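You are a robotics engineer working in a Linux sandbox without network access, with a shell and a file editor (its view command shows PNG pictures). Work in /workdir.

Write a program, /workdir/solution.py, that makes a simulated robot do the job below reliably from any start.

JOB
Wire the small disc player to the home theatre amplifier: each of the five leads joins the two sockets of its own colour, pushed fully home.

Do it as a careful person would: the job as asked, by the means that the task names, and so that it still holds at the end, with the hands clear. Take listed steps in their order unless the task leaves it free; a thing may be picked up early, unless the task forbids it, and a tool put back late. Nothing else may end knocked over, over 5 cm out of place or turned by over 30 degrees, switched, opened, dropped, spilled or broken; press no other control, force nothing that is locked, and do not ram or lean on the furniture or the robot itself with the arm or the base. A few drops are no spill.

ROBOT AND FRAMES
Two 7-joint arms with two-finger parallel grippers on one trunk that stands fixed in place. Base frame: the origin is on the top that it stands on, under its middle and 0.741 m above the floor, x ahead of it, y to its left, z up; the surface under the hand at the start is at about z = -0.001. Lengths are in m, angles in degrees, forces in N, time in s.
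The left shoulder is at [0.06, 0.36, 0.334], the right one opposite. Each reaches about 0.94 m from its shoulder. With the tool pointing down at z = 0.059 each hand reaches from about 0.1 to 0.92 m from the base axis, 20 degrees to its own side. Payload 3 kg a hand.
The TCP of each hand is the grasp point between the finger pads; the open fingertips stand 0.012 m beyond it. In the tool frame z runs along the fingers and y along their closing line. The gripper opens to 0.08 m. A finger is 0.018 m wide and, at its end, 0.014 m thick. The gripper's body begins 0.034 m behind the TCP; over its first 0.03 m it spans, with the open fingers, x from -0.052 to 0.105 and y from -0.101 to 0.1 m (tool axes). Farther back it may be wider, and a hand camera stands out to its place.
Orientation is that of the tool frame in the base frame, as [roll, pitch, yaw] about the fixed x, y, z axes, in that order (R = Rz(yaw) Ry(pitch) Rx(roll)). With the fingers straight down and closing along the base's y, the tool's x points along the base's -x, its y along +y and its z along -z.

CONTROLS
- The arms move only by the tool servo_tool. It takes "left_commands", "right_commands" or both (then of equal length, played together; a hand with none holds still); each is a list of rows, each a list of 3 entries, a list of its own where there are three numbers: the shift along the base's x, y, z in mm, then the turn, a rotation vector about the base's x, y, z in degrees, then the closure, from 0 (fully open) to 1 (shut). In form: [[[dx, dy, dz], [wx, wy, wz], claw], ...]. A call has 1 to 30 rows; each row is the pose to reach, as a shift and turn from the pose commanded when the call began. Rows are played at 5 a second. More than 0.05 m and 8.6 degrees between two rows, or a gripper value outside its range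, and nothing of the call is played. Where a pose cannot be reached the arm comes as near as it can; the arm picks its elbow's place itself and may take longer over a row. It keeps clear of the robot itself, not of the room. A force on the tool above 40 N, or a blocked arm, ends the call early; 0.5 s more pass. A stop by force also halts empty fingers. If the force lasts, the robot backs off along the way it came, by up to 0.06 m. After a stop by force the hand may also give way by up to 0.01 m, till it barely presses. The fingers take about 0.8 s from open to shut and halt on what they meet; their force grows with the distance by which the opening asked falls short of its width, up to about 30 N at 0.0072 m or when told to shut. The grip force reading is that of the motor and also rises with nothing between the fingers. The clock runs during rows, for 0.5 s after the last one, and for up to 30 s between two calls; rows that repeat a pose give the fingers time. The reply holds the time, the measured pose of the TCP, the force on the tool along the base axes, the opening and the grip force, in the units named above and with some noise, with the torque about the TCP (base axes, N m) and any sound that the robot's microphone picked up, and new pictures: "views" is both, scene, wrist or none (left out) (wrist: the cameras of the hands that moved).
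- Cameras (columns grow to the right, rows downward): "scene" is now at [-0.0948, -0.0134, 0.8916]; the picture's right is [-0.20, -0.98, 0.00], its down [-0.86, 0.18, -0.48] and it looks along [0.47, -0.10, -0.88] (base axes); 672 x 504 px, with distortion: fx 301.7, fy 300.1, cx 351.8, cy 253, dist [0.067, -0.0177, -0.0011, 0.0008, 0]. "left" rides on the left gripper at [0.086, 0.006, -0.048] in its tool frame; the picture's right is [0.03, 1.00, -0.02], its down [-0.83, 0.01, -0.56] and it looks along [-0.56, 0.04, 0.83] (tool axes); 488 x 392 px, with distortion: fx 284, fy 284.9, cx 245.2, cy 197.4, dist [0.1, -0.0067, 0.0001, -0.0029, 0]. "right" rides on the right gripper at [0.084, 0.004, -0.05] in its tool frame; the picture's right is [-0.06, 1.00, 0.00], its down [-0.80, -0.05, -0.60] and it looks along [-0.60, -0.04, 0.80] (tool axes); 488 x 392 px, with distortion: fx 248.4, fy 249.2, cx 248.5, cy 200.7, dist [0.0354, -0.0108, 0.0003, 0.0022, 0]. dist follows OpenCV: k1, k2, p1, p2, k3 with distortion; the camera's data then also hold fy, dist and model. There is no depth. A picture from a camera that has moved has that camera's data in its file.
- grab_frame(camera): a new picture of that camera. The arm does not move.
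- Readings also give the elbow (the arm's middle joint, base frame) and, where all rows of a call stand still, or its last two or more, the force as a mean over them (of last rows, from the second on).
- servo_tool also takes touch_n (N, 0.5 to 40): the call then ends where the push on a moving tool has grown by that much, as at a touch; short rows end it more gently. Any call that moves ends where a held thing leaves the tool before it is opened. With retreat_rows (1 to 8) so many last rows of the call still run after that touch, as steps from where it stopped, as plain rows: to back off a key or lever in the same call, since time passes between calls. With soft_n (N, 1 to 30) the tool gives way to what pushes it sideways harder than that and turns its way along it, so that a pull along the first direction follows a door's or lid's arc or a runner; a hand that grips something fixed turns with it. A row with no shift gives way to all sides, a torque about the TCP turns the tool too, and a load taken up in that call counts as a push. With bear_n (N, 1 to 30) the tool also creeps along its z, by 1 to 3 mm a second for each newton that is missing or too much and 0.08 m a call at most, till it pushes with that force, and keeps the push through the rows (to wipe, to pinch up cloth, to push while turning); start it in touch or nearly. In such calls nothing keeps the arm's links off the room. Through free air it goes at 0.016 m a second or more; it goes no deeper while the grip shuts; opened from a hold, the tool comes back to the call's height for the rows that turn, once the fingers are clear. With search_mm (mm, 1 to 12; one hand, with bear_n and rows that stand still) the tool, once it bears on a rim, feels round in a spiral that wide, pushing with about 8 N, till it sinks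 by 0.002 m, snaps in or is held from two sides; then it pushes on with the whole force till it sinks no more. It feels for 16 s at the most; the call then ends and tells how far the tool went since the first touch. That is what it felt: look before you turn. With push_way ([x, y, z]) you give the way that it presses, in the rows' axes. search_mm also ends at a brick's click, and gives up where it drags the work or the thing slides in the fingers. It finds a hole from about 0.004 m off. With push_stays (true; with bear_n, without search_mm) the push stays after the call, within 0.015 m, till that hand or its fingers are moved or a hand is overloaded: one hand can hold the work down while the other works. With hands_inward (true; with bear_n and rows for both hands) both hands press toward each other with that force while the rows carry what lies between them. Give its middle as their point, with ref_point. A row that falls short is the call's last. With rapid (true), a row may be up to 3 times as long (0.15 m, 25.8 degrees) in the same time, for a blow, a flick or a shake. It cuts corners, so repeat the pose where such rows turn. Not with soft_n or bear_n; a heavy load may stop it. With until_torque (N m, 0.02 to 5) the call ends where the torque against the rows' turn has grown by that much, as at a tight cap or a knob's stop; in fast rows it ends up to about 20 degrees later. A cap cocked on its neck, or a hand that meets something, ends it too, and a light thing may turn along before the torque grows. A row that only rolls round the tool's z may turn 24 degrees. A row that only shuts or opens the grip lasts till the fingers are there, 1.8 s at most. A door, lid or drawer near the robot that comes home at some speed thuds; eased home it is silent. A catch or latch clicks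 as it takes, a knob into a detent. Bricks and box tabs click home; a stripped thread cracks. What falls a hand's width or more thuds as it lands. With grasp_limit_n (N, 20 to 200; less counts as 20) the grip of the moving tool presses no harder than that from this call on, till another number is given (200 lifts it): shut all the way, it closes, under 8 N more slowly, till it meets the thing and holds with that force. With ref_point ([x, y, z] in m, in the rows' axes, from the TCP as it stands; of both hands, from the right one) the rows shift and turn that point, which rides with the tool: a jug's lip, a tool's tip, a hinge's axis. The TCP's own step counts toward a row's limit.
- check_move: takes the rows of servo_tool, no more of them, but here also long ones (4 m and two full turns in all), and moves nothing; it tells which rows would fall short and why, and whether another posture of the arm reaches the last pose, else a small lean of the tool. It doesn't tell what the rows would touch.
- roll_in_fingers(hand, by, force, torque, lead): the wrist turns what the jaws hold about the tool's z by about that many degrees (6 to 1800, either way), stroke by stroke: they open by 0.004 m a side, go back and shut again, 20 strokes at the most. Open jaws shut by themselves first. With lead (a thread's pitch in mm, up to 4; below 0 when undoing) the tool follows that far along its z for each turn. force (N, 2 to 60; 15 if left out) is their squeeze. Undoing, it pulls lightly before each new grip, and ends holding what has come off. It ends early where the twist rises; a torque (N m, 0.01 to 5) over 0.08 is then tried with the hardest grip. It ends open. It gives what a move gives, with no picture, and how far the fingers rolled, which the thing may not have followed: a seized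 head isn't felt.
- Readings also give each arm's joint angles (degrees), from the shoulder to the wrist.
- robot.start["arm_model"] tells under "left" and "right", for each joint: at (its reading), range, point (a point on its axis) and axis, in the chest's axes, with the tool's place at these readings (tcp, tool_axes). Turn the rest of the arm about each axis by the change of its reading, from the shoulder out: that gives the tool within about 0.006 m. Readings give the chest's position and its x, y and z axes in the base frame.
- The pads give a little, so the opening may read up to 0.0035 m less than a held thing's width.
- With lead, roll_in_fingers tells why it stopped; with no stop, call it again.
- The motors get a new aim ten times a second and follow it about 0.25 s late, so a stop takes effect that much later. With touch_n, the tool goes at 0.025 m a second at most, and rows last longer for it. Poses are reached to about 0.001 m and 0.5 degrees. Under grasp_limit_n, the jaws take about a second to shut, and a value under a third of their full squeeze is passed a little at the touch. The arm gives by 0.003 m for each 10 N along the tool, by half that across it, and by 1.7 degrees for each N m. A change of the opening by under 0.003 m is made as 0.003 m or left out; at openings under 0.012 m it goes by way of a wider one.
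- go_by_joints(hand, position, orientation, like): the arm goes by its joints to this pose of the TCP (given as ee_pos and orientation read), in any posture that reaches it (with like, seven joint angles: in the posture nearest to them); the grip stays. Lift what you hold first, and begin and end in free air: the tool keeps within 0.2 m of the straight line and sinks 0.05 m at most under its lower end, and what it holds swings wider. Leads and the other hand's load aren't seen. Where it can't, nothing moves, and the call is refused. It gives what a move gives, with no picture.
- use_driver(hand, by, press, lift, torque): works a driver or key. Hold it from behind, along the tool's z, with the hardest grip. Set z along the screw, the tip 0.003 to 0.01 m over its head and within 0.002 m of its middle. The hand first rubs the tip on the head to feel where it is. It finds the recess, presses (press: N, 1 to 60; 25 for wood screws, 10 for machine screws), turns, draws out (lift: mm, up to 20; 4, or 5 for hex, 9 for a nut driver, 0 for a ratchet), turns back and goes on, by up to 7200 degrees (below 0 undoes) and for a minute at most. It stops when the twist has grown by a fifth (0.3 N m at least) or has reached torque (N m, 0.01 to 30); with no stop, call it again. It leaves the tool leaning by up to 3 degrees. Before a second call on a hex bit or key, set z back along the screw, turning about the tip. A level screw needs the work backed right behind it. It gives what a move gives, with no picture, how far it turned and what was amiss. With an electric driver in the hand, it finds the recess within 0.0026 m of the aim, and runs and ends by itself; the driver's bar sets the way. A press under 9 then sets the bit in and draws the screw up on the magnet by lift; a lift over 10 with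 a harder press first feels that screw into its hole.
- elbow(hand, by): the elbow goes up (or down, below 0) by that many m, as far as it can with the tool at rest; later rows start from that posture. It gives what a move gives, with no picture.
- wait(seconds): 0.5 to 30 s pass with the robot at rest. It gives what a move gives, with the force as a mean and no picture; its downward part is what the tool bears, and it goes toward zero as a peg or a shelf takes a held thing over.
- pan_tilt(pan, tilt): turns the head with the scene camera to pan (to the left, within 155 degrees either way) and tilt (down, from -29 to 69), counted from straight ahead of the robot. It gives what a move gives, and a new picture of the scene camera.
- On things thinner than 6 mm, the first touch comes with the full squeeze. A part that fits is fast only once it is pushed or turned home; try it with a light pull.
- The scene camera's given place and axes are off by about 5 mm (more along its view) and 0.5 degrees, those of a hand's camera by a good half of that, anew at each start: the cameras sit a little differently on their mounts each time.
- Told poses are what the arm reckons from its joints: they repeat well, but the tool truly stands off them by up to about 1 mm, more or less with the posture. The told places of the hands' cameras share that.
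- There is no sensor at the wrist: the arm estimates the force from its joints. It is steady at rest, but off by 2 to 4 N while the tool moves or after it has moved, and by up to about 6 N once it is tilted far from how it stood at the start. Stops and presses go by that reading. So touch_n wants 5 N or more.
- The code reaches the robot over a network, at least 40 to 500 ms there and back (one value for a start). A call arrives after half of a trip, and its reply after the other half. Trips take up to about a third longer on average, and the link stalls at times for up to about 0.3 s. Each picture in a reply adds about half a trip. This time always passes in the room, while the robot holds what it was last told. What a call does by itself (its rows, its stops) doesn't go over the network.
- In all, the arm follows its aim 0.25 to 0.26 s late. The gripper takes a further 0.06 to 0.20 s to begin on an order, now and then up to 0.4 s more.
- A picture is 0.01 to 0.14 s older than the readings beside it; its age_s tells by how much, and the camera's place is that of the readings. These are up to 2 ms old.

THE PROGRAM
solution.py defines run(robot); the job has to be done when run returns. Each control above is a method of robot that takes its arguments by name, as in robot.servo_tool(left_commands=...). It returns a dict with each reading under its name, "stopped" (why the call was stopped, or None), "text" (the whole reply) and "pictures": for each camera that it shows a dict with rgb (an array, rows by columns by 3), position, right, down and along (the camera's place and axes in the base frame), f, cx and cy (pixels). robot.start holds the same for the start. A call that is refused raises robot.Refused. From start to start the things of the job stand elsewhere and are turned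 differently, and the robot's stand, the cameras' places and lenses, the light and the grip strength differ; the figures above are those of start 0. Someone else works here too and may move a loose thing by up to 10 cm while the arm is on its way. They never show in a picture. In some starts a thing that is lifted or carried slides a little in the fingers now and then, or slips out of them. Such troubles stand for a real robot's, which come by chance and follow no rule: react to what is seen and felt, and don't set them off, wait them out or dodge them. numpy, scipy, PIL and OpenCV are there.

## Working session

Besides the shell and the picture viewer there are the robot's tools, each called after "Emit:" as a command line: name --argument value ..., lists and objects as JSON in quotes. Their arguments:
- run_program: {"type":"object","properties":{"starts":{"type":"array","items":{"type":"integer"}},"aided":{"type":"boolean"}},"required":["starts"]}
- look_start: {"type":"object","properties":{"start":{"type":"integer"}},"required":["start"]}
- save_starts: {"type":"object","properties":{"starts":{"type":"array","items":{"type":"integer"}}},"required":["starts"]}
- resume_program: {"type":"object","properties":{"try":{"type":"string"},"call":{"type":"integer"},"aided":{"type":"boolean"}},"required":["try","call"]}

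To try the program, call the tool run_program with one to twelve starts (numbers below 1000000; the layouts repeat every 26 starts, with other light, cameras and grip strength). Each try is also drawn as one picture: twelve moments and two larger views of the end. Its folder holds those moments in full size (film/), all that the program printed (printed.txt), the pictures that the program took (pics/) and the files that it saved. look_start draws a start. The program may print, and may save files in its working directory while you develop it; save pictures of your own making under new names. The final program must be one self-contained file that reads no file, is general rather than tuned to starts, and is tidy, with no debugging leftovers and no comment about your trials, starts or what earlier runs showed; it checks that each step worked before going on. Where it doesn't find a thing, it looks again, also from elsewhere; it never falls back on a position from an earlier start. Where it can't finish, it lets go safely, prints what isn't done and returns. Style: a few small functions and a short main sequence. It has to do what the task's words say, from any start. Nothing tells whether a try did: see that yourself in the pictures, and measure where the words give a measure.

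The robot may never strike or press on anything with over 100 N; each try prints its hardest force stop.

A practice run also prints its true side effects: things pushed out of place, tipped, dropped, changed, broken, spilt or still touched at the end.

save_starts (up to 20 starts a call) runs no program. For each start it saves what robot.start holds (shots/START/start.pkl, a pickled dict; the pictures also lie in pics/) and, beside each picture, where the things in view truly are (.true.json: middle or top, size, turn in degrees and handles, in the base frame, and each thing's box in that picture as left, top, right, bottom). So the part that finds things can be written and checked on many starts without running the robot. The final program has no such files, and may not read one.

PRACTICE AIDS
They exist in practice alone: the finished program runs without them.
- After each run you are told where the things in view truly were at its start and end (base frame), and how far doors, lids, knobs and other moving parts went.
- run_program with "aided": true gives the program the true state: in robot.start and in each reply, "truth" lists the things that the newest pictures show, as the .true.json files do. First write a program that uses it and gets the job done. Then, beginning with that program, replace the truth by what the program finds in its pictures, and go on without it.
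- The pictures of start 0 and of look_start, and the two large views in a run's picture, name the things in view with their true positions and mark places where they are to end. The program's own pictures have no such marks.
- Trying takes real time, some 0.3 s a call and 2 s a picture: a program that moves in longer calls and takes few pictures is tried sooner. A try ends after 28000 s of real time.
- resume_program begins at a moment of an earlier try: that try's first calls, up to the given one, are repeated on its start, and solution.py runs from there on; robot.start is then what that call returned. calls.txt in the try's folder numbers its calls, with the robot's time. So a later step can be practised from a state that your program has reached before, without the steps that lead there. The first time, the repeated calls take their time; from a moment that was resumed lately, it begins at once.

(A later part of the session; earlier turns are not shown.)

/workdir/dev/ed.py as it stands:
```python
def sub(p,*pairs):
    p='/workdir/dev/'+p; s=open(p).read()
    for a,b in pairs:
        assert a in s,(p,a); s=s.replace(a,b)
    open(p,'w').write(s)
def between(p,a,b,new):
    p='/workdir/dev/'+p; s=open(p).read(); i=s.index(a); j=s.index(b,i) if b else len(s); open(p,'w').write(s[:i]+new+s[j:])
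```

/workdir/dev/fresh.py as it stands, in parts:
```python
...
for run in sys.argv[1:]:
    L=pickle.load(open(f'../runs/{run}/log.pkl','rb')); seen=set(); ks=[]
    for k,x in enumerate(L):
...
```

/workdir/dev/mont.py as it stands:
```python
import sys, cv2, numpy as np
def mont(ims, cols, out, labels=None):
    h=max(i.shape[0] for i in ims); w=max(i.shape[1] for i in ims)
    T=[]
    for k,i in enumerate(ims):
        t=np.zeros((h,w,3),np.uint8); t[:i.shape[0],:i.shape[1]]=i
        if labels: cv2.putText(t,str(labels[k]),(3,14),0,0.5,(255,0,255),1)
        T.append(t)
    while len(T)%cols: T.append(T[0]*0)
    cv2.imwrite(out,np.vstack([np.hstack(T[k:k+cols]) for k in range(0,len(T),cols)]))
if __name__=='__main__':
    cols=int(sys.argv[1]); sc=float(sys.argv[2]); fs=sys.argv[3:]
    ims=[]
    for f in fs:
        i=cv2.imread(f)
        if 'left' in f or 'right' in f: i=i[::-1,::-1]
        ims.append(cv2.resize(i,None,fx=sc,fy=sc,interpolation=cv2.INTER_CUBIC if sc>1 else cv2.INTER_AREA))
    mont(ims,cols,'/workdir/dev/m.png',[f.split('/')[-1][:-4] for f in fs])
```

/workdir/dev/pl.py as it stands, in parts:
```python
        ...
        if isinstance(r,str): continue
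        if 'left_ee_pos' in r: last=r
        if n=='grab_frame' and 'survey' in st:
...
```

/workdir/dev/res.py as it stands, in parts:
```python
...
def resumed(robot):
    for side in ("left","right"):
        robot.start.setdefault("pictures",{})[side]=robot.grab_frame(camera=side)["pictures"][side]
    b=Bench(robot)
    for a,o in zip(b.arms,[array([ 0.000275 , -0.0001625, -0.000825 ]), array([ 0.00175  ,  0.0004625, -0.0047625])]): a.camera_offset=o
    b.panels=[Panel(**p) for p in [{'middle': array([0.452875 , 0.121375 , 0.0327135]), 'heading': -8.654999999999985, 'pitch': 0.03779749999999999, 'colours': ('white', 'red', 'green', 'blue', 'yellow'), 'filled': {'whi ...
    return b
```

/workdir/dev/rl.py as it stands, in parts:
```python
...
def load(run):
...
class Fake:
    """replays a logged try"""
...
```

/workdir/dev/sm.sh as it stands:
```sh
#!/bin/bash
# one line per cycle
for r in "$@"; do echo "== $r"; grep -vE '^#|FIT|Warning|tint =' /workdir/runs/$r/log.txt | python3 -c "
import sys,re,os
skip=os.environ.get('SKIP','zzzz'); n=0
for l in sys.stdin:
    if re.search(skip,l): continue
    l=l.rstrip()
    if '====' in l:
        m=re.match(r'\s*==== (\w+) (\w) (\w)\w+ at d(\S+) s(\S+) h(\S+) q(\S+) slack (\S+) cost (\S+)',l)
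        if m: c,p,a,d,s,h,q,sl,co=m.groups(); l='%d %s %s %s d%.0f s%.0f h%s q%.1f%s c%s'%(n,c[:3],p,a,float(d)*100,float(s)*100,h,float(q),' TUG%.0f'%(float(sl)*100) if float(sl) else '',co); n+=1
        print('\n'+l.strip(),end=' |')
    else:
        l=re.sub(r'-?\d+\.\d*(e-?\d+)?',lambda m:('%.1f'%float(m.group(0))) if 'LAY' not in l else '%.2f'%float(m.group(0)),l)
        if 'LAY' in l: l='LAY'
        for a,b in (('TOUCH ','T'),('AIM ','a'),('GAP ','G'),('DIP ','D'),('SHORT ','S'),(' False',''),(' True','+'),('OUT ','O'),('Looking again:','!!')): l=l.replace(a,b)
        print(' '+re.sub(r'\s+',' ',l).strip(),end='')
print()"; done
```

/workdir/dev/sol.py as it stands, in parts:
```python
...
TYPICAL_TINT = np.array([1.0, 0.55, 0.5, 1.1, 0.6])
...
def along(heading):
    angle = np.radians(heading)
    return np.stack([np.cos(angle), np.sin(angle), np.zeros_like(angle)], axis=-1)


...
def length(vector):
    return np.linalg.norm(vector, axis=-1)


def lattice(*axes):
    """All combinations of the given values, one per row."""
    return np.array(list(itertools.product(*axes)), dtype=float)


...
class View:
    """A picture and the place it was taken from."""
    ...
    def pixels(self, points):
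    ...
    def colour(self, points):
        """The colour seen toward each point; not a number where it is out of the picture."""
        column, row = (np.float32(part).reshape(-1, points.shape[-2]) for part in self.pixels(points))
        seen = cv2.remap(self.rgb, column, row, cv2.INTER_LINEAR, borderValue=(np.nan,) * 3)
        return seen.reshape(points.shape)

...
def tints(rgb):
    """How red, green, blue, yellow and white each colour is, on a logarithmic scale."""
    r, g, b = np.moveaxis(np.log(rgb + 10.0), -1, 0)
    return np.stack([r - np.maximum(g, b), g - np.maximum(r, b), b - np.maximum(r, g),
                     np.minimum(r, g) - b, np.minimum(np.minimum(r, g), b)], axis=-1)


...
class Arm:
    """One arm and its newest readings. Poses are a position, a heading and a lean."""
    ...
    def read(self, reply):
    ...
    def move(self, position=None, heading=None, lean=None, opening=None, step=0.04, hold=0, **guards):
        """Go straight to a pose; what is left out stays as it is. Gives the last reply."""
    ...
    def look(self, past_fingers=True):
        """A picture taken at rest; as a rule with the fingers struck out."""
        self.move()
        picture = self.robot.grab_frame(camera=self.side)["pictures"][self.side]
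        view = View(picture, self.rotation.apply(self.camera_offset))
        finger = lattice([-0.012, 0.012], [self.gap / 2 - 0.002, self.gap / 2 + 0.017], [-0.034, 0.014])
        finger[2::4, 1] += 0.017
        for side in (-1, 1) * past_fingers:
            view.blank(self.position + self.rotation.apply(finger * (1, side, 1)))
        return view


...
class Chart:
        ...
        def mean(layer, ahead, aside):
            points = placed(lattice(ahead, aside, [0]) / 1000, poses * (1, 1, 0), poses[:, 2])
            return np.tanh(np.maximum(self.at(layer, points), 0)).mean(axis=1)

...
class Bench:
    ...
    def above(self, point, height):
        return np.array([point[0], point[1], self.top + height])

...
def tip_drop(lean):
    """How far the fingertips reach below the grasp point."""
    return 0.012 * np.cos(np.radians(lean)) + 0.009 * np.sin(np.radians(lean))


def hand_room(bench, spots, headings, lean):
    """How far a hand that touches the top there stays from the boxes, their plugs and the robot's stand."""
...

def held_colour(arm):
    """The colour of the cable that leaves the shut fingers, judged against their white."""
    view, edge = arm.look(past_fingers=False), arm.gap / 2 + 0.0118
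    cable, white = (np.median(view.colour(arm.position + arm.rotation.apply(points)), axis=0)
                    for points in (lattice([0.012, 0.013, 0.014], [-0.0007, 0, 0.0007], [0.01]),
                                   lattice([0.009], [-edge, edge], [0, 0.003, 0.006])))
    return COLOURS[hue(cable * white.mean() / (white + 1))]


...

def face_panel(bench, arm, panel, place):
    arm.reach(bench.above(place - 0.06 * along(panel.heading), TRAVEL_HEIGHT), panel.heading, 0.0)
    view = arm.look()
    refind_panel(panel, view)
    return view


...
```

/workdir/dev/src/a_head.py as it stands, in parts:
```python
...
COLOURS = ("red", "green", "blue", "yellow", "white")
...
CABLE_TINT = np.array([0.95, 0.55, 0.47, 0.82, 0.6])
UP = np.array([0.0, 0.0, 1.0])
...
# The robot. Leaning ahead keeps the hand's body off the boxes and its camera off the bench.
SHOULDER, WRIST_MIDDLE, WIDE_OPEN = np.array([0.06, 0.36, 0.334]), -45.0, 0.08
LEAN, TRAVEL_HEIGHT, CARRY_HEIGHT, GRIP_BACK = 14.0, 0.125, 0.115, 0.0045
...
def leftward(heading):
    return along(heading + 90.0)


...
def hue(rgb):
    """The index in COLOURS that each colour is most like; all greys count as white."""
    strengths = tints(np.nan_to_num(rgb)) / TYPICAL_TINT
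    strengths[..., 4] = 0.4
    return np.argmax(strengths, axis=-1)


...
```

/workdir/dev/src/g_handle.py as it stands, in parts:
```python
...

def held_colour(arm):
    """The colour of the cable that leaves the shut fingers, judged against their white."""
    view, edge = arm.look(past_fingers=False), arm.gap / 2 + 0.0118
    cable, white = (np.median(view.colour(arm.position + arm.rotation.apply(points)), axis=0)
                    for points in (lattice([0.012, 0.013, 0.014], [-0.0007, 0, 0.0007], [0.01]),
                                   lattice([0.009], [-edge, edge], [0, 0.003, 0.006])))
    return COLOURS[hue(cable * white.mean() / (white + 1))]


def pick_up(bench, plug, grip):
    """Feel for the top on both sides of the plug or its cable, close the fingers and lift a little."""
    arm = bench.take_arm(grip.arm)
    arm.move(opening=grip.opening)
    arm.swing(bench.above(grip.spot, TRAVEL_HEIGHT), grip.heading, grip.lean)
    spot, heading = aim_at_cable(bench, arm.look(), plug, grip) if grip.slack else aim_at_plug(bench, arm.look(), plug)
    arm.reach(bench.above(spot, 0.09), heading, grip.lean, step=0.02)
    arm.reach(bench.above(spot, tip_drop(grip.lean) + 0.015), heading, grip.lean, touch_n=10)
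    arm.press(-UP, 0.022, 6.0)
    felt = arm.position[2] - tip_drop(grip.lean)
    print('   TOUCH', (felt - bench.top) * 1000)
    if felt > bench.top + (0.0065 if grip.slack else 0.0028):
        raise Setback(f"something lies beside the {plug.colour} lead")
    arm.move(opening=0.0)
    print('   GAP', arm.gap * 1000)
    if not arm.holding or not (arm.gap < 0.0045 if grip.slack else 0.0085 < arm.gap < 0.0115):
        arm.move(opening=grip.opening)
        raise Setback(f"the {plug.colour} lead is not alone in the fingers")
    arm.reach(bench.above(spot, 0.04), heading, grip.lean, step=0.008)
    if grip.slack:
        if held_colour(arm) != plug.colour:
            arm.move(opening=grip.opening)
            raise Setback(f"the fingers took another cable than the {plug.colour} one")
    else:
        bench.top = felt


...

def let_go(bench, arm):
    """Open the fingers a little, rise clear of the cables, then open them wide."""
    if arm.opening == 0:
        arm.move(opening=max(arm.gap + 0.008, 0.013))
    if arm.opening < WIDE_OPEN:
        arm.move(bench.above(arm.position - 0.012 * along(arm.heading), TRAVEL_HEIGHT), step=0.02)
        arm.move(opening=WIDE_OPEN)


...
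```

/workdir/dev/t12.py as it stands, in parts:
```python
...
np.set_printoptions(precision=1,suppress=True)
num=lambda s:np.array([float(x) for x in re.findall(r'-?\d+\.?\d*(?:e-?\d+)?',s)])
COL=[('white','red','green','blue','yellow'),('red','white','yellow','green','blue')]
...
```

View /workdir/dev/m.png

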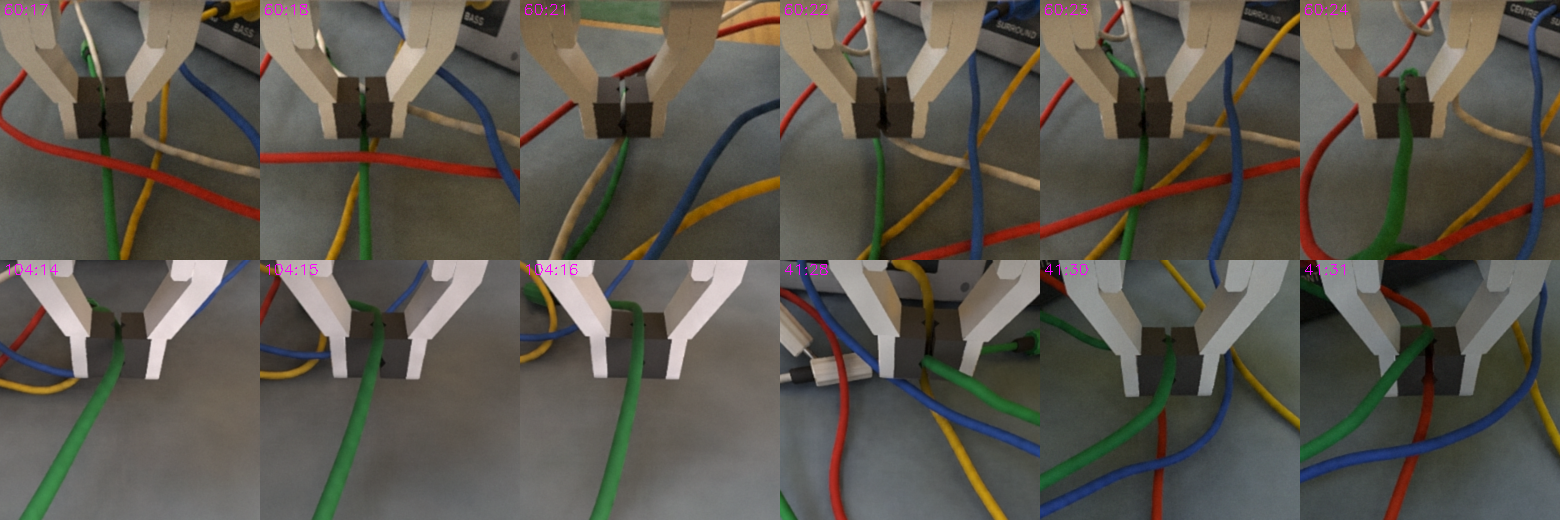

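```bash
cd /workdir/dev && grep -E '====|LAY|FIT' ../runs/032_start104/log.txt | awk '/==== green/{f=1} f' | grep -vE 'FIT.*0.024|FIT.*0.016' | head -30 | cut -c1-110;  ./sm.sh 032_start40 032_start43 032_start49 032_start50 | sed -E 's/ q[0-9.]+//g; s/\|.*(LAY|!!)/| \1/; s/\| [Oa].*//' | cut -c1-100 | paste -sd' ' | fold -w 4000
```

```text
  ==== green A right at d0.088 s0.279 h45 q1.07 slack 0.102 cost 3.0HALF
   LAY [ 0.2872 -0.0904 -0.0011] -23.405625
   FIT [0.4971 0.0963 0.0403] -1.67 0.03759 [1.18 0.79 0.7  0.63 1.  ] 0.012 True
   FIT [ 0.4826 -0.181   0.0388] -5.38 0.03765 [0.51 1.26 1.18 0.86 0.89] 0.012 True
  ==== green A left at d0.101 s-0.064 h-0 q1.35 slack 0.092 cost 3.6
   FIT [0.4974 0.0964 0.0394] -1.49 0.03759 [1.18 0.82 0.68 0.64 1.01] 0.012 True
   FIT [ 0.4826 -0.181   0.0388] -5.25 0.03765 [0.63 1.23 1.19 0.87 0.87] 0.012 True
  ==== green A left at d0.105 s-0.065 h5 q1.33 slack 0.112 cost 4.2
   FIT [0.4975 0.0963 0.0398] -1.56 0.03759 [1.16 0.77 0.67 0.64 1.  ] 0.012 True
   FIT [ 0.4824 -0.1809  0.0396] -5.39 0.03765 [0.96 1.26 1.18 0.86 0.9 ] 0.012 True
  ==== green A left at d0.109 s-0.068 h6 q1.36 slack 0.132 cost 4.8
   LAY [ 0.2304 -0.0265 -0.0011] -83.47625
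   FIT [0.4972 0.0963 0.04  ] -1.49 0.03759 [1.13 0.77 0.67 0.62 0.97] 0.012 True
   FIT [ 0.4826 -0.1808  0.0392] -5.30 0.03765 [0.86 1.28 1.2  0.89 0.93] 0.012 True
  ==== green A right at d0.140 s0.097 h21 q1.20 slack 0.112 cost 5.3
   LAY [ 0.2207  0.0639 -0.0011] 36.6025
   FIT [0.497  0.0962 0.0399] -1.42 0.03759 [1.09 0.75 0.65 0.6  0.95] 0.012 True
   FIT [ 0.4825 -0.1808  0.0389] -5.15 0.03765 [0.75 1.26 1.21 0.89 0.92] 0.012 True
  ==== green P right at d0.179 s0.148 h39 q1.19 slack 0.000 cost 0.6
   FIT [0.4973 0.0963 0.0398] -1.43 0.03759 [1.14 0.79 0.6  0.63 0.99] 0.012 True
   FIT [ 0.4831 -0.1809  0.038 ] -5.35 0.03765 [0.72 1.26 1.18 0.87 0.89] 0.012 True
  ==== green A left at d0.160 s0.058 h-109 q0.00 slack 0.152 cost 3.9
   LAY [ 0.2351  0.0479 -0.001 ] -83.3875
   FIT [0.4974 0.0961 0.0398] -1.47 0.03759 [1.13 0.77 0.55 0.59 0.98] 0.012 True
   FIT [ 0.4829 -0.1808  0.0387] -5.27 0.03765 [0.76 1.32 1.25 0.91 0.93] 0.012 True
  ==== inspect
   FIT [0.4975 0.0963 0.0395] -1.54 0.03759 [1.11 0.74 0.55 0.57 0.97] 0.012 True
   FIT [ 0.4823 -0.1811  0.0395] -5.26 0.03765 [0.96 1.28 1.18 0.89 0.91] 0.012 True
  ==== green A left at d0.082 s0.165 h-33 q0.97 slack 0.000 cost 5.7
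   FIT [0.4976 0.0964 0.0392] -1.54 0.03759 [1.16 0.77 0.6  0.64 1.01] 0.012 True
== 032_start40  0 yel P l d9 s-0 h-51 c0.5  1 yel A l d14 s-2 h-41 c0.6  2 red P l d4 s-7 h-2 TUG5 c2.8HALF | LAY 3 red A l d13 s1 h-84 c0.6  4 red P r d7 s0 h16 c0.6  5 whi P r d11 s12 h2 TUG5 c2.9 | LAY 6 whi P r d21 s16 h41 c0.7  7 whi A r d10 s7 h45 c0.6  8 gre A l d16 s20 h-69 c0.9HALF | LAY 9 gre P r d10 s28 h36 TUG4 c3.2 | LAY 10 gre P r d16 s26 h25 c0.7  11 gre A l d24 s-1 h-105 c0.6  12 blu P l d12 s-25 h-42 c0.4HALF | LAY 13 blu A l d16 s-30 h-51 c0.6  14 blu P r d17 s-13 h56 c1.0  ==== inspect  == 032_start43  0 yel P r d5 s3 h59 TUG8 c2.9 | LAY 1 yel P r d16 s7 h89 c0.6  2 yel A r d2 s-5 h17 TUG4 c2.6 | LAY 3 yel A l d12 s-4 h-13 c0.6  4 whi A l d8 s7 h-51 TUG4 c3.0 | LAY 5 whi A l d26 s-9 h-85 c0.6  6 whi P r d4 s9 h21 TUG5 c8.5 | LAY 7 whi P r d14 s20 h76 c0.7  8 red P r d12 s-11 h29 TUG4 c3.0HALF | LAY 9 red A l d8 s-15 h-20 TUG10 c3.8 | LAY 10 red A l d17 s-15 h-39 c0.6  11 red P r d24 s8 h85 c0.6 | !! the red plug sits askew in the fingers. 12 red P r d20 s14 h86 c0.6  13 blu P l d8 s-23 h-23 c0.6HALF | LAY 14 blu A l d12 s-27 h-14 c0.7  15 blu P r d16 s-12 h45 c0.9  16 gre A r d8 s24 h-33 c0.9HALF | LAY 17 gre P r d5 s29 h20 TUG6 c3.5 | LAY 18 gre P r d9 s26 h1 c0.7  19 gre A r d20 s6 h-63 TUG4 c3.6 | LAY 20 gre A l d20 s-13 h-68 c0.7  ==== inspect  == 032_start49  0 yel P l d8 s5 h7 c0.6  1 yel A r d4 s2 h34 TUG10 c3.2 | LAY 2 yel A l d20 s-1 h-22 c0.6  3 whi A l d6 s6 h-44 TUG4 c2.7 | LAY 4 whi P l d7 s15 h-13 c0.6  5 whi A l d14 s4 h-57 c0.6  6 red P l d8 s-10 h8 TUG4 c2.8 | LAY 7 red A l d8 s-18 h-58 TUG6 c3.6 | LAY 8 red A l d25 s-12 h-106 c0.5  9 red P r d20 s11 h97 c0.7  10 gre A r d13 s21 h5 TUG4 c2.8HALF | LAY 11 gre P r d14 s22 h39 c0.7  12 gre A l d22 s-4 h-80 c0.6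  13 blu P l d12 s-26 h-50 c0.4HALF | LAY 14 blu A l d10 s-21 h7 c0.7  15 blu P r d19 s-11 h60 c1.0  ==== inspect  == 032_start50  0 yel A r d6 s-1 h-15 c0.6  1 yel P r d5 s5 h35 TUG4 c2.6 | LAY 2 yel P r d17 s6 h86 c0.6  3 whi A r d19 s14 h66 c0.6  4 whi P r d14 s9 h52 c0.6  5 red P l d6 s-12 h-4 TUG13 c3.9HALF | LAY 6 red P r d12 s19 h20 c0.6  7 red A l d19 s-7 h-85 TUG10 c3.2 | LAY 8 red A l d22 s-9 h-85 c0.7  9 blu P l d4 s-20 h-35 TUG25 c4.2HALF | LAY 10 blu P l d10 s-13 h-19 TUG23 c4.5 | LAY 11 blu A r d16 s6 h-104 TUG14 c5.6HALF | LAY 12 blu P r d21 s9 h55 c0.6  13 blu A l d15 s-4 h-105 c0.8  14 gre A r d8 s21 h-9 TUG4 c2.8HALF | LAY 15 gre P r d6 s27 h26 TUG5 c3.2 | LAY 16 gre P r d14 s23 h29 c0.6  17 gre A l d24 s2 h-121 c0.7  ==== inspect 
```

```bash
cd /workdir/dev && cat > t20.py <<'E'
import sys,pickle,re,numpy as np
from sol import *
rows=[]
for run in sys.argv[1:]:
    try: L=pickle.load(open(run+'/log.pkl','rb'))
    except Exception: continue
    N=[x[3] for x in L if x[0]=='note']; c=-1; lay={}; taut=set()
    for l in open(run+'/log.txt'):
        if '====' in l and 'inspect' not in l: c+=1
        if l.startswith('   LAY'): lay[c]=[float(x) for x in re.findall(r'-?\d+\.?\d*(?:e-?\d+)?',l)]
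        if 'TAUT' in l: taut.add(c)
    cols=[l.split()[1] for l in open(run+'/log.txt') if '====' in l and 'inspect' not in l]
    for c,v in lay.items():
        if c+1>=len(N) or c in taut: continue
        g=N[c]['grip']; plan=np.array(v[:3])+min(g['slack'],.13)*along(v[3])
        e=[length((p['middle']-plan)[:2]) for p in N[c+1]['plugs'] if p['colour']==cols[c] and p['quality']]
        rows.append((g['slack'],min(e,default=0.99),run.split('/')[-1].replace('_start','_')+':%d'%c))
for lo,hi in ((0,.01),(.01,.055),(.055,.085),(.085,.135),(.135,1)):
    r=[x for x in rows if lo<=x[0]<hi]; e=np.array([x[1] for x in r])
    print(lo,hi,len(r),'median %.3f'%np.median(e),'>5cm:',[(x[2],round(x[1]*100)) for x in r if x[1]>0.05])
E
python3 t20.py ../runs/02[34]_* ../runs/03[12]_*
```

```text
0 0.01 26 median 0.010 >5cm: [('032_41:2', 5)]
0.01 0.055 63 median 0.005 >5cm: [('023_10:8', 6), ('023_20:11', 12), ('031_78:23', 5)]
0.055 0.085 32 median 0.011 >5cm: [('023_9:1', 13), ('031_27:7', 5), ('031_38:8', 29)]
0.085 0.135 46 median 0.029 >5cm: [('023_11:20', 6), ('023_13:1', 7), ('023_13:4', 22), ('023_13:33', 6), ('023_13:37', 24), ('023_13:40', 5), ('023_2:12', 8), ('023_9:10', 7), ('024_13:10', 5), ('031_29:14', 6), ('031_29:21', 8), ('031_34:8', 21), ('032_41:15', 22), ('032_41:29', 20), ('032_41:42', 5), ('032_60:23', 8)]
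0.135 1 42 median 0.099 >5cm: [('023_13:10', 21), ('023_13:21', 18), ('023_13:25', 19), ('023_13:27', 6), ('023_13:30', 49), ('023_13:31', 24), ('023_2:3', 9), ('023_2:16', 24), ('023_20:8', 99), ('023_20:9', 16), ('023_20:27', 22), ('023_9:12', 11), ('024_18:6', 6), ('024_20:8', 6), ('024_21:14', 7), ('031_27:10', 8), ('031_27:14', 25), ('031_29:9', 38), ('031_29:18', 6), ('031_29:20', 17), ('031_30:27', 18), ('031_32:14', 6), ('031_32:17', 5), ('031_33:9', 5), ('031_33:15', 23), ('031_34:9', 11), ('031_34:14', 12), ('031_38:16', 14), ('032_41:17', 7), ('032_41:32', 16), ('032_41:33', 7), ('032_41:34', 13), ('032_50:9', 6), ('032_50:10', 29)]
```

```bash
cd /workdir/dev && cat > t21.py <<'E'
# ledge detector over all first survey pictures
import sys,rl,cv2,pickle,numpy as np
from sol import *
out=[]
for run in sys.argv[1:]:
    try: L=rl.load(run)
    except Exception as e: continue
    rob=rl.Fake(L); arms={h:Arm(rob,h) for h in('left','right')}
    for k,(n,kw,r,st) in enumerate(L):
        if isinstance(r,str): continue
        if 'left_ee_pos' in r: last=r
        if n=='grab_frame' and ('survey' in st or 'face_panel' in st or ('pick_up' in st and 'held_colour' not in st)):
            h=kw['camera']; a=arms[h]; a.read(last); v=View(r['pictures'][h],a.rotation.apply(a.camera_offset))
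            for side in (1,-1):
                top=lattice(np.linspace(-0.006,0.009,6),a.gap/2+np.linspace(0.001,0.011,11),[-0.0055])*(1,side,1)
                wh=lattice([0.009],[-(a.gap/2+.0118),a.gap/2+.0118],[0,.003,.006])
                u,w=v.pixels(a.position+a.rotation.apply([[0,side*(a.gap/2+.005),0]])); u,w=int(u[0]),int(w[0])
                crop=cv2.getRectSubPix(r['pictures'][h]['rgb'],(100,100),(u,w))[::-1,::-1]
                out.append(dict(id=run.split('/')[-1].replace('_start','_')+':%d'%k,st=st[-2] if 'survey' not in st else 'survey',top=v.colour(a.position+a.rotation.apply(top)).reshape(6,11,3),white=np.median(v.colour(a.position+a.rotation.apply(wh)),axis=0),crop=crop))
pickle.dump(out,open('ledge.pkl','wb')); print(len(out))
E
python3 t21.py ../runs/02[34]_* ../runs/03[12]_* && cat > t22.py <<'E'
import pickle,numpy as np,cv2
from sol import *
from mont import mont
D=pickle.load(open('ledge.pkl','rb'))
for d in D:
    rgb=d['top'][:,:8]*d['white'].mean()/(d['white']+1)
    t=(tints(rgb)/TYPICAL_TINT)[...,:4]
    d['c']=np.median(t,axis=0).max(); d['w']=np.median(rgb.min(-1),axis=0).max()/d['white'].mean()
ims=[];lab=[]
for key in 'cw':
    S=sorted(D,key=lambda d:-d[key]); print(key,[round(float(S[i][key]),2) for i in (0,5,10,20,30,50,100,300,1000,3000)])
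    for d in S[:28]: ims.append(np.ascontiguousarray(d['crop'][:,:,::-1])); lab.append('%.2f'%d[key])
mont(ims,14,'m.png',lab)
E
python3 t22.py
```

```text
5482
c [1.06, 0.55, 0.49, 0.38, 0.37, 0.32, 0.29, 0.23, 0.15, 0.2]
w [1.13, 1.06, 0.89, 0.7, 0.63, 0.57, 0.46, 0.29, 0.21, nan]
```

View /workdir/dev/m.png

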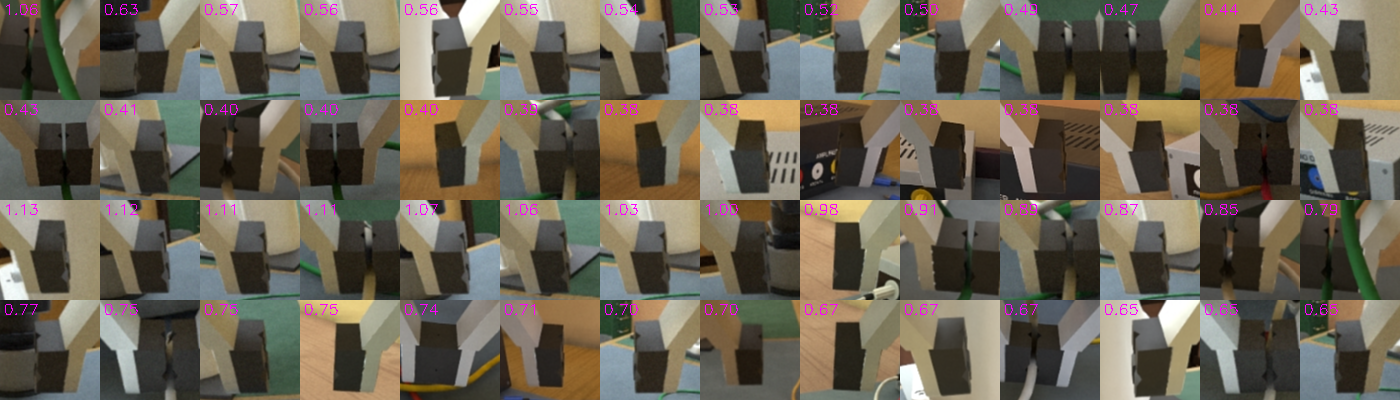

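```bash
cd /workdir/dev && cat > t22.py <<'E'
import pickle,numpy as np,cv2
from sol import *
from mont import mont
D=pickle.load(open('ledge.pkl','rb'))
for a,b in zip(D[::2],D[1::2]):
    t=np.median(tints(np.nan_to_num(np.array([a['top'][:,:8],b['top'][:,:8]])))/TYPICAL_TINT,axis=1)
    t=(t-np.median(t,axis=(0,1)))
    t=np.sort(t,axis=1)[:,-2]
    for d,x in zip((a,b),t): d['c']=x[:4].max(); d['w']=x[4]
ims=[];lab=[]
for key in 'cw':
    S=sorted(D,key=lambda d:-d[key]); print(key,[round(float(S[i][key]),2) for i in (0,5,10,20,30,50,100,300,1000,3000)],[d['id'] for d in S[:12]])
    for d in S[:28]: ims.append(np.ascontiguousarray(d['crop'][:,:,::-1])); lab.append('%.2f'%d[key])
mont(ims,14,'m.png',lab)
E
python3 t22.py
```

```text
c [1.29, 0.58, 0.5, 0.45, 0.42, 0.37, 0.26, 0.18, 0.1, 0.04] ['023_20:376', '031_38:331', '032_41:466', '031_38:337', '031_32:901', '024_21:381', '031_34:438', '032_49:139', '024_22:752', '024_21:573', '032_49:237', '024_21:347']
w [1.73, 1.69, 1.67, 1.51, 1.44, 1.29, 0.91, 0.26, 0.13, 0.02] ['031_33:274', '031_33:480', '031_33:506', '031_33:229', '031_33:316', '031_33:603', '031_33:683', '031_33:657', '031_33:144', '031_33:83', '031_33:725', '031_33:532']
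```

View /workdir/dev/m.png

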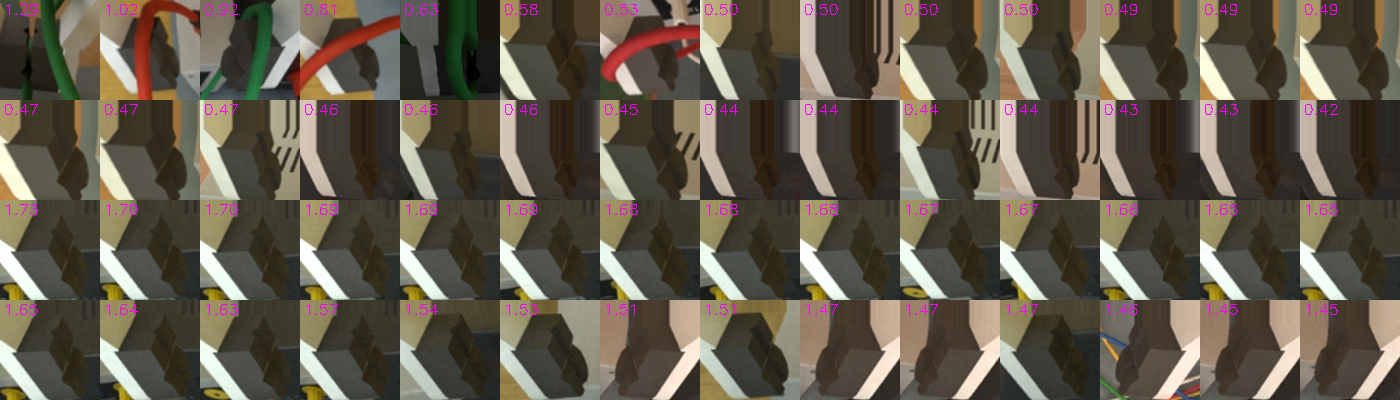

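```bash
cd /workdir/dev && sed -i "s|np.nan_to_num(np.array(\[a\['top'\]\[:,:8\],b\['top'\]\[:,:8\]\]))|np.array([a['top'][3:,:8],b['top'][3:,:8]])|; s|t=(t-np.median(t,axis=(0,1)))|t=np.nan_to_num(t-np.nanmedian(t,axis=(0,1)))|" t22.py && echo "print(np.mean([np.isnan(d['top'][:,:8]).any(axis=(1,2)) for d in D],axis=0))" >> t22.py && python3 t22.py
```

```text
c [1.43, 0.88, 0.37, 0.29, 0.28, 0.26, 0.23, 0.16, 0.09, 0.04] ['031_32:901', '023_20:376', '031_38:331', '032_41:466', '031_34:438', '031_34:432', '031_38:337', '031_38:337', '031_34:432', '031_34:438', '023_11:757', '032_40:176']
w [1.0, 0.52, 0.45, 0.41, 0.38, 0.36, 0.31, 0.22, 0.12, 0.02] ['024_13:368', '024_13:368', '031_30:944', '023_11:757', '023_13:145', '024_13:383', '031_32:901', '024_13:1035', '023_13:177', '032_50:443', '024_13:201', '023_10:288']
[0.12075885 0.08135717 0.04706312 0.02006567 0.01532287 0.00802627]
```

View /workdir/dev/m.png

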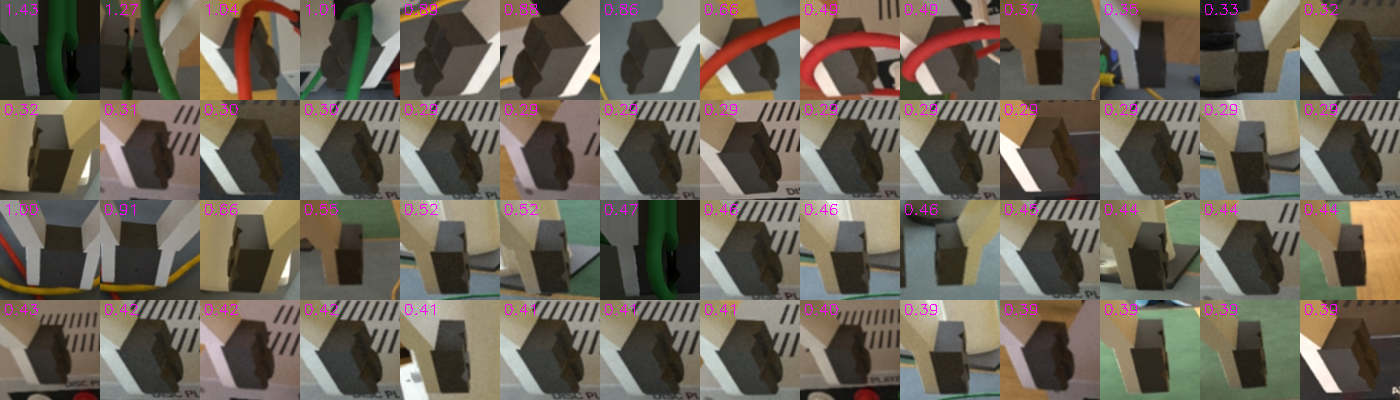

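```bash
cd /workdir/dev && for r in 032_start60 032_start41 032_start104; do grep -E 'reach servo.*(stopped|left the|blocked)' ../runs/$r/log.txt | cut -c1-260; done; grep -B6 'did not get' ../runs/032_start41/log.txt | sed -n 9,16p | cut -c1-200; cat mkres.py x6.py ed.py
```

```text
#515 insert/reach servo r t793.9 p[0.334, 0.1939, 0.1112] o[179.8, 13.6, 165.1] F[0.5, 2.6, -0.2] g0.0  stopped in row 6 (right hand): the held thing left the tool; the commanded pose is now the measured one
#561 pick_up/reach servo l t886.6 p[0.3878, -0.1538, 0.0307] o[-179.7, -0.1, 173.5] F[1.2, -0.8, -0.1] g0.0  stopped in row 3 (left hand): the held thing left the tool; the commanded pose is now the measured one
#1176 insert/reach servo r t1867.3 p[0.341, -0.1531, 0.1069] o[-180.0, 14.2, -147.4] F[0.8, -0.3, 1.8] g0.0104  stopped in row 7 (right hand): the arm was blocked (arm near the robot's body); the commanded pose is now the measured one
#955 pick_up/reach servo l t1751.2 p[0.3393, -0.0424, 0.0394] o[179.8, 13.7, 49.0] F[-2.3, 0.3, 2.2] g0.0184  stopped in row 2 (left hand): the force on the tool changed by as much as was asked; the commanded pose now lies on the row's line, as far along as th
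#663 grab_frame right
   AIM -2.235164534748856
#664 pick_up/reach servo r t1041.6 p[0.3476, -0.4096, 0.0837] o[179.9, 0.0, -103.5] F[1.2, -2.9, 0.3] g0.0119  
#665 pick_up/reach servo r t1042.8 p[0.3475, -0.4089, 0.0704] o[179.9, 0.1, -103.5] F[-0.3, -0.8, 0.6] g0.0119  
#666 let_go servo r t1044.1 p[0.3451, -0.4217, 0.1186] o[-179.9, 0.0, -103.5] F[1.1, 0.0, -1.2] g0.0119  
#667 let_go servo r t1045.7 p[0.3448, -0.421, 0.1181] o[180.0, -0.1, -103.5] F[0.9, -0.5, -0.4] g0.0799  
Looking again: the right hand did not get where it was sent.
--
# mkres.py run k(log index of the last call before a survey or pick): writes res.py with resumed(robot) -> bench
import sys,rl,numpy as np
from sol import *
run,k=sys.argv[1],int(sys.argv[2])
L=rl.load(run); b=Bench(rl.Fake(L)); N=[x[3] for x in L[:k] if x[0]=='note'][-1] if sys.argv[3:] else [x[3] for x in L[k:] if x[0]=='note'][0]
print('call',k-sum(x[0]=='note' for x in L[:k]),'t',L[k][2].get('t'))
np.set_printoptions(precision=8,legacy='1.25')
open('res.py','w').write(f'''
from numpy import array
def resumed(robot):
    for side in ("left","right"):
        robot.start.setdefault("pictures",{{}})[side]=robot.grab_frame(camera=side)["pictures"][side]
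    b=Bench(robot)
    for a,o in zip(b.arms,{[a.camera_offset for a in b.arms]!r}): a.camera_offset=o
    b.panels=[Panel(**p) for p in {[{**p,'home':set(p['filled'])} for p in N['panels']]!r}]; b.top={N['top']!r}
    return b
''')
def run(robot):
    global MOST_STEPS
    MOST_STEPS=4
    b=resumed(robot); wire(b)
def sub(p,*pairs):
    p='/workdir/dev/'+p; s=open(p).read()
    for a,b in pairs:
        assert a in s,(p,a); s=s.replace(a,b)
    open(p,'w').write(s)
def between(p,a,b,new):
    p='/workdir/dev/'+p; s=open(p).read(); i=s.index(a); j=s.index(b,i) if b else len(s); open(p,'w').write(s[:i]+new+s[j:])
```

```bash
cd /workdir/dev && cat >> t20.py <<'E'
E
sed -e "s|rows.append((g\['slack'\].*|q=[p for p in N[c+1]['plugs'] if p['colour']==cols[c] and p['quality']]\n        if q and g['slack']>0.075:\n            p=q[int(np.argmin(e))]; d=p['middle']-v[:3]; rows.append((round(g['slack']*100),round(d@along(v[3])*100),round(d@leftward(v[3])*100),round(wrapped(p['heading']-v[3]))))|" -e '/^for lo,hi/,$d' t20.py > t23.py; echo "print(' '.join('%d:%d,%d,%d'%r for r in sorted(rows)))" >> t23.py; python3 t23.py ../runs/02[34]_* ../runs/03[12]_*; python3 pl.py 1.5 032_start50@5,9,10,11,12,14
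```

```text
8:7,-1,-30 8:7,0,-5 8:8,0,-16 8:8,0,0 8:8,0,3 8:8,0,5 8:8,1,-2 8:9,0,9 8:9,3,-13 9:3,-6,-23 9:5,-3,7 9:9,0,-5 9:9,1,6 9:10,0,2 10:-7,12,-82 10:4,3,-16 10:8,-1,-2 10:9,0,7 10:10,-1,-19 10:10,0,-26 10:10,1,-5 10:10,1,16 10:10,2,37 11:5,-1,23 11:7,-5,-98 11:8,-2,-63 11:9,4,2 11:9,5,51 11:10,-2,17 11:10,-1,11 11:10,-1,12 11:10,5,31 11:11,-2,-16 11:11,1,5 12:8,3,66 12:9,0,-45 12:10,-2,-22 12:11,0,13 12:11,4,26 12:12,-2,-26 12:12,-1,5 12:12,2,4 12:12,2,9 12:13,-1,-20 12:15,-22,134 13:-6,9,161 13:-4,-17,89 13:-4,-11,67 13:6,-4,-108 13:7,1,89 13:10,-2,-18 13:11,-8,-36 13:12,3,15 13:13,1,0 13:13,3,16 14:8,3,34 14:10,-11,-67 14:10,0,-88 14:13,-19,-74 14:13,-4,-22 14:13,-1,-15 14:13,2,39 14:14,0,-18 15:3,7,18 15:12,-6,-75 15:15,-2,-9 15:15,3,13 15:20,-11,150 16:8,3,-43 16:17,4,19 17:14,-7,-81 17:16,0,-26 18:-9,-9,-127 18:2,-3,-8 18:18,-3,-14 19:7,16,77 20:2,15,132 20:13,-5,-17 20:19,-2,5 20:19,3,1 21:2,11,145 21:10,14,85 22:-20,19,-170 22:-11,-5,162 22:-8,0,-149 22:18,5,22 23:-15,6,-24 23:-5,-3,-106 24:-35,-9,-163 24:-9,5,117 24:22,1,-11 25:12,6,-116 26:7,-5,-48 27:-3,-18,-116 27:-2,6,63 28:3,-20,-83
```

View /workdir/dev/m.png

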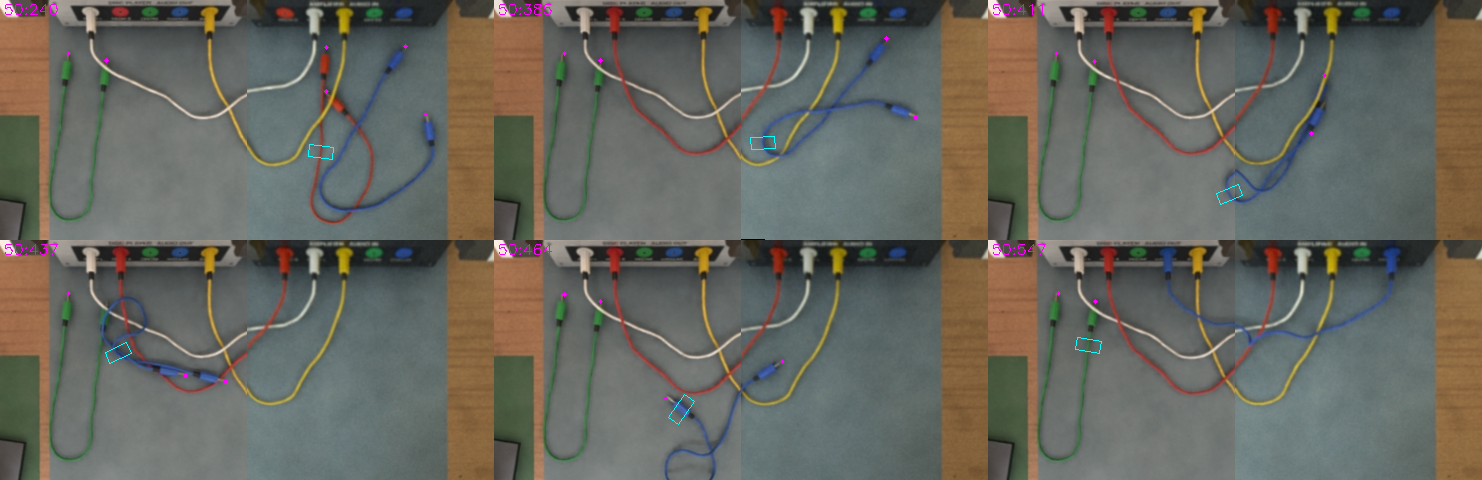

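```bash
cd /workdir/dev && rm -rf src_032 && cp -r src src_032 && python3 - <<'E'
from ed import *
between('src/g_handle.py','def held_colour','def pick_up','''def holds_colour(arm, colour):
    """Whether a cable of this colour, judged against the white of the fingers, comes out from between them."""
    view, edge = arm.look(past_fingers=False), arm.gap / 2 + 0.0118
    cable, white = (view.colour(arm.position + arm.rotation.apply(points))
                    for points in (lattice([0.012, 0.013, 0.014], [-0.0007, 0, 0.0007], np.linspace(-0.008, 0.01, 7)),
                                   lattice([0.009], [-edge, edge], [0, 0.003, 0.006])))
    white = np.median(white, axis=0)
    cable = np.median(cable.reshape(9, -1, 3), axis=0) * white.mean() / (white + 1)
    return np.any((hue(cable) == COLOURS.index(colour)) & (cable.max(axis=-1) > 0.5 * white.mean() * (colour == "white")))


def laden_side(arm):
    """Which finger carries a cable on top of its pad: 1 for the left, -1 for the right, 0 for neither."""
    ledges = lattice([0.003, 0.006, 0.009], np.outer([1, -1], arm.gap / 2 + np.linspace(0.001, 0.008, 8)).ravel(), [-0.0055])
    rgb = arm.look(past_fingers=False).colour(arm.position + arm.rotation.apply(ledges)).reshape(3, 2, 8, 3)
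    tint = np.maximum(np.median(tints(rgb), axis=0), 0) / (CABLE_TINT * (1, 1, 1, 1, 2))
    marks = np.sum(np.any(tint - np.nanpercentile(tint, 25, axis=(0, 1)) > 0.5, axis=-1), axis=1)
    return np.sign(marks[0] - marks[1]) * (marks.max() >= 2)


''')
sub('src/g_handle.py',("if held_colour(arm) != plug.colour:","if not holds_colour(arm, plug.colour):"),
("def let_go(bench, arm):",'''def shed_cable(bench, arm):
    """Rise a little with open fingers; a cable that rides up on one of them is wiped off sideways."""
    for _ in range(4):
        arm.move(bench.above(arm.position, 0.05), step=0.02)
        side = laden_side(arm)
        print('   LADEN', side)
        if not side:
            return
        arm.move(bench.above(arm.position, tip_drop(0.0) + 0.005), touch_n=8)
        arm.move(opening=SPREAD)
        aside = arm.position + 0.035 * side * leftward(arm.heading)
        if hand_room(bench, aside, arm.heading, 0.0) > 0.005:
            arm.move(aside, touch_n=8)


def let_go(bench, arm):'''))
sub('src/a_head.py',("SHOULDER, WRIST_MIDDLE, WIDE_OPEN = np.array([0.06, 0.36, 0.334]), -45.0, 0.08","SHOULDER, WRIST_MIDDLE, WIDE_OPEN, SPREAD = np.array([0.06, 0.36, 0.334]), -45.0, 0.08, 0.076"))
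E
python3 mkres.py 032_start41 459 prev; cat > x9.py <<'E'
def run(robot):
    b=resumed(robot); arm=b.arms[0]; arm.opening=0.0; b.arms[1].parked=True
    arm.move(arm.position + 0.001 * UP, opening=0.045, hold=4)
    print(laden_side(arm))
    shed_cable(b,arm); let_go(b,arm); arm.look()
E
./build.sh res.py x9.py dbg2.py dbg.py; cat t19.py
```

```text
call 443 t 707.5
# held-cable colour checks over runs
import sys,glob,rl,numpy as np,cv2
from sol import *
from mont import mont
ims=[];lab=[]
for run in sys.argv[1:]:
    L=rl.load(run); rob=rl.Fake(L); arms={h:Arm(rob,h) for h in('left','right')}
    cols=[l.split()[1] for l in open(f'../runs/{run}/log.txt') if '====' in l and 'inspect' not in l]; n=-1
    for k,(name,kw,r,st) in enumerate(L):
        if name=='note': n+=1; N=st; seen=0
        if name=='grab_frame' and 'pick_up' in st:
            seen+=1
            if seen==2:
                a=arms[kw['camera']]; rob.k=k-2; v=a.look(past_fingers=False)
                held = a.position + a.rotation.apply(lattice([0.012, 0.013, 0.014], [-0.0007, 0, 0.0007], [0.01]))
                c=np.median(v.colour(held),axis=0); rob.k=k-2; h=held_colour(a)
                if h!=cols[n]:
                    im=np.ascontiguousarray(v.rgb.astype(np.uint8)[:,:,::-1]); x,y=[int(np.mean(p)) for p in v.pixels(held)]
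                    crop=cv2.resize(im[y-70:y+50,x-50:x+50],None,fx=2,fy=2); cv2.circle(crop,(100,140),5,(255,0,255),1)
                    ims.append(np.ascontiguousarray(crop[::-1,::-1])); lab.append(f'{run[9:]}:{k} {cols[n]} {h}'); print(lab[-1],c.round())
```

Emit:
resume_program --try "032_start41" --call 443

```text
start 41: the program ran to its end; ended at 722 s after 18 calls; force stops 0; side effects: none; picture: runs/033_start41/film.png
truly, at the start (base frame, m): green signal lead middle [0.274, -0.015, -0.004]; green signal plug middle [0.362, 0.086, -0.001], turned 126.0 degrees; green signal plug middle [0.395, 0.037, -0.001], turned 126.0 degrees; white signal lead middle [0.284, -0.097, -0.003]; white signal plug middle [0.396, -0.031, -0.001], turned 111.0 degrees; white signal plug middle [0.42, -0.084, -0.001], turned 105.0 degrees; yellow signal lead middle [0.293, -0.148, -0.005]; yellow signal plug middle [0.428, -0.131, -0.001], turned 93.0 degrees; yellow signal plug middle [0.416, -0.188, -0.001], turned 85.0 degrees; red signal lead middle [0.354, -0.292, -0.005]; red signal plug middle [0.457, -0.233, -0.001], turned 90.0 degrees; red signal plug middle [0.499, -0.312, -0.001], turned 69.0 degrees; blue signal lead middle [0.422, -0.525, -0.005]; blue signal plug middle [0.467, -0.426, -0.001], turned 129.0 degrees; blue signal plug middle [0.545, -0.435, -0.001], turned 119.0 degrees; small disc player middle [0.57, -0.007, 0.028], turned -77.0 degrees
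truly, at the end (base frame, m): green signal lead middle [0.297, -0.07, 0.014]; green signal plug middle [0.467, -0.03, 0.035], turned 103.0 degrees; green signal plug middle [0.304, -0.001, 0.0], turned -55.0 degrees; white signal lead middle [0.311, -0.096, -0.004]; white signal plug middle [0.436, -0.03, -0.001], turned 110.0 degrees; yellow signal lead middle [0.393, -0.236, 0.011]; yellow signal plug middle [0.532, -0.312, 0.035], turned 103.0 degrees; red signal lead middle [0.389, -0.149, 0.013]; red signal plug middle [0.458, 0.009, 0.035], turned 103.0 degrees; red signal plug middle [0.514, -0.234, 0.035], turned 103.0 degrees; blue signal lead middle [0.423, -0.536, -0.005]; blue signal plug middle [0.461, -0.431, -0.001], turned 139.0 degrees; blue signal plug middle [0.541, -0.439, -0.001], turned 124.0 degrees; small disc player middle [0.571, -0.006, 0.028], turned -77.0 degrees
0
```

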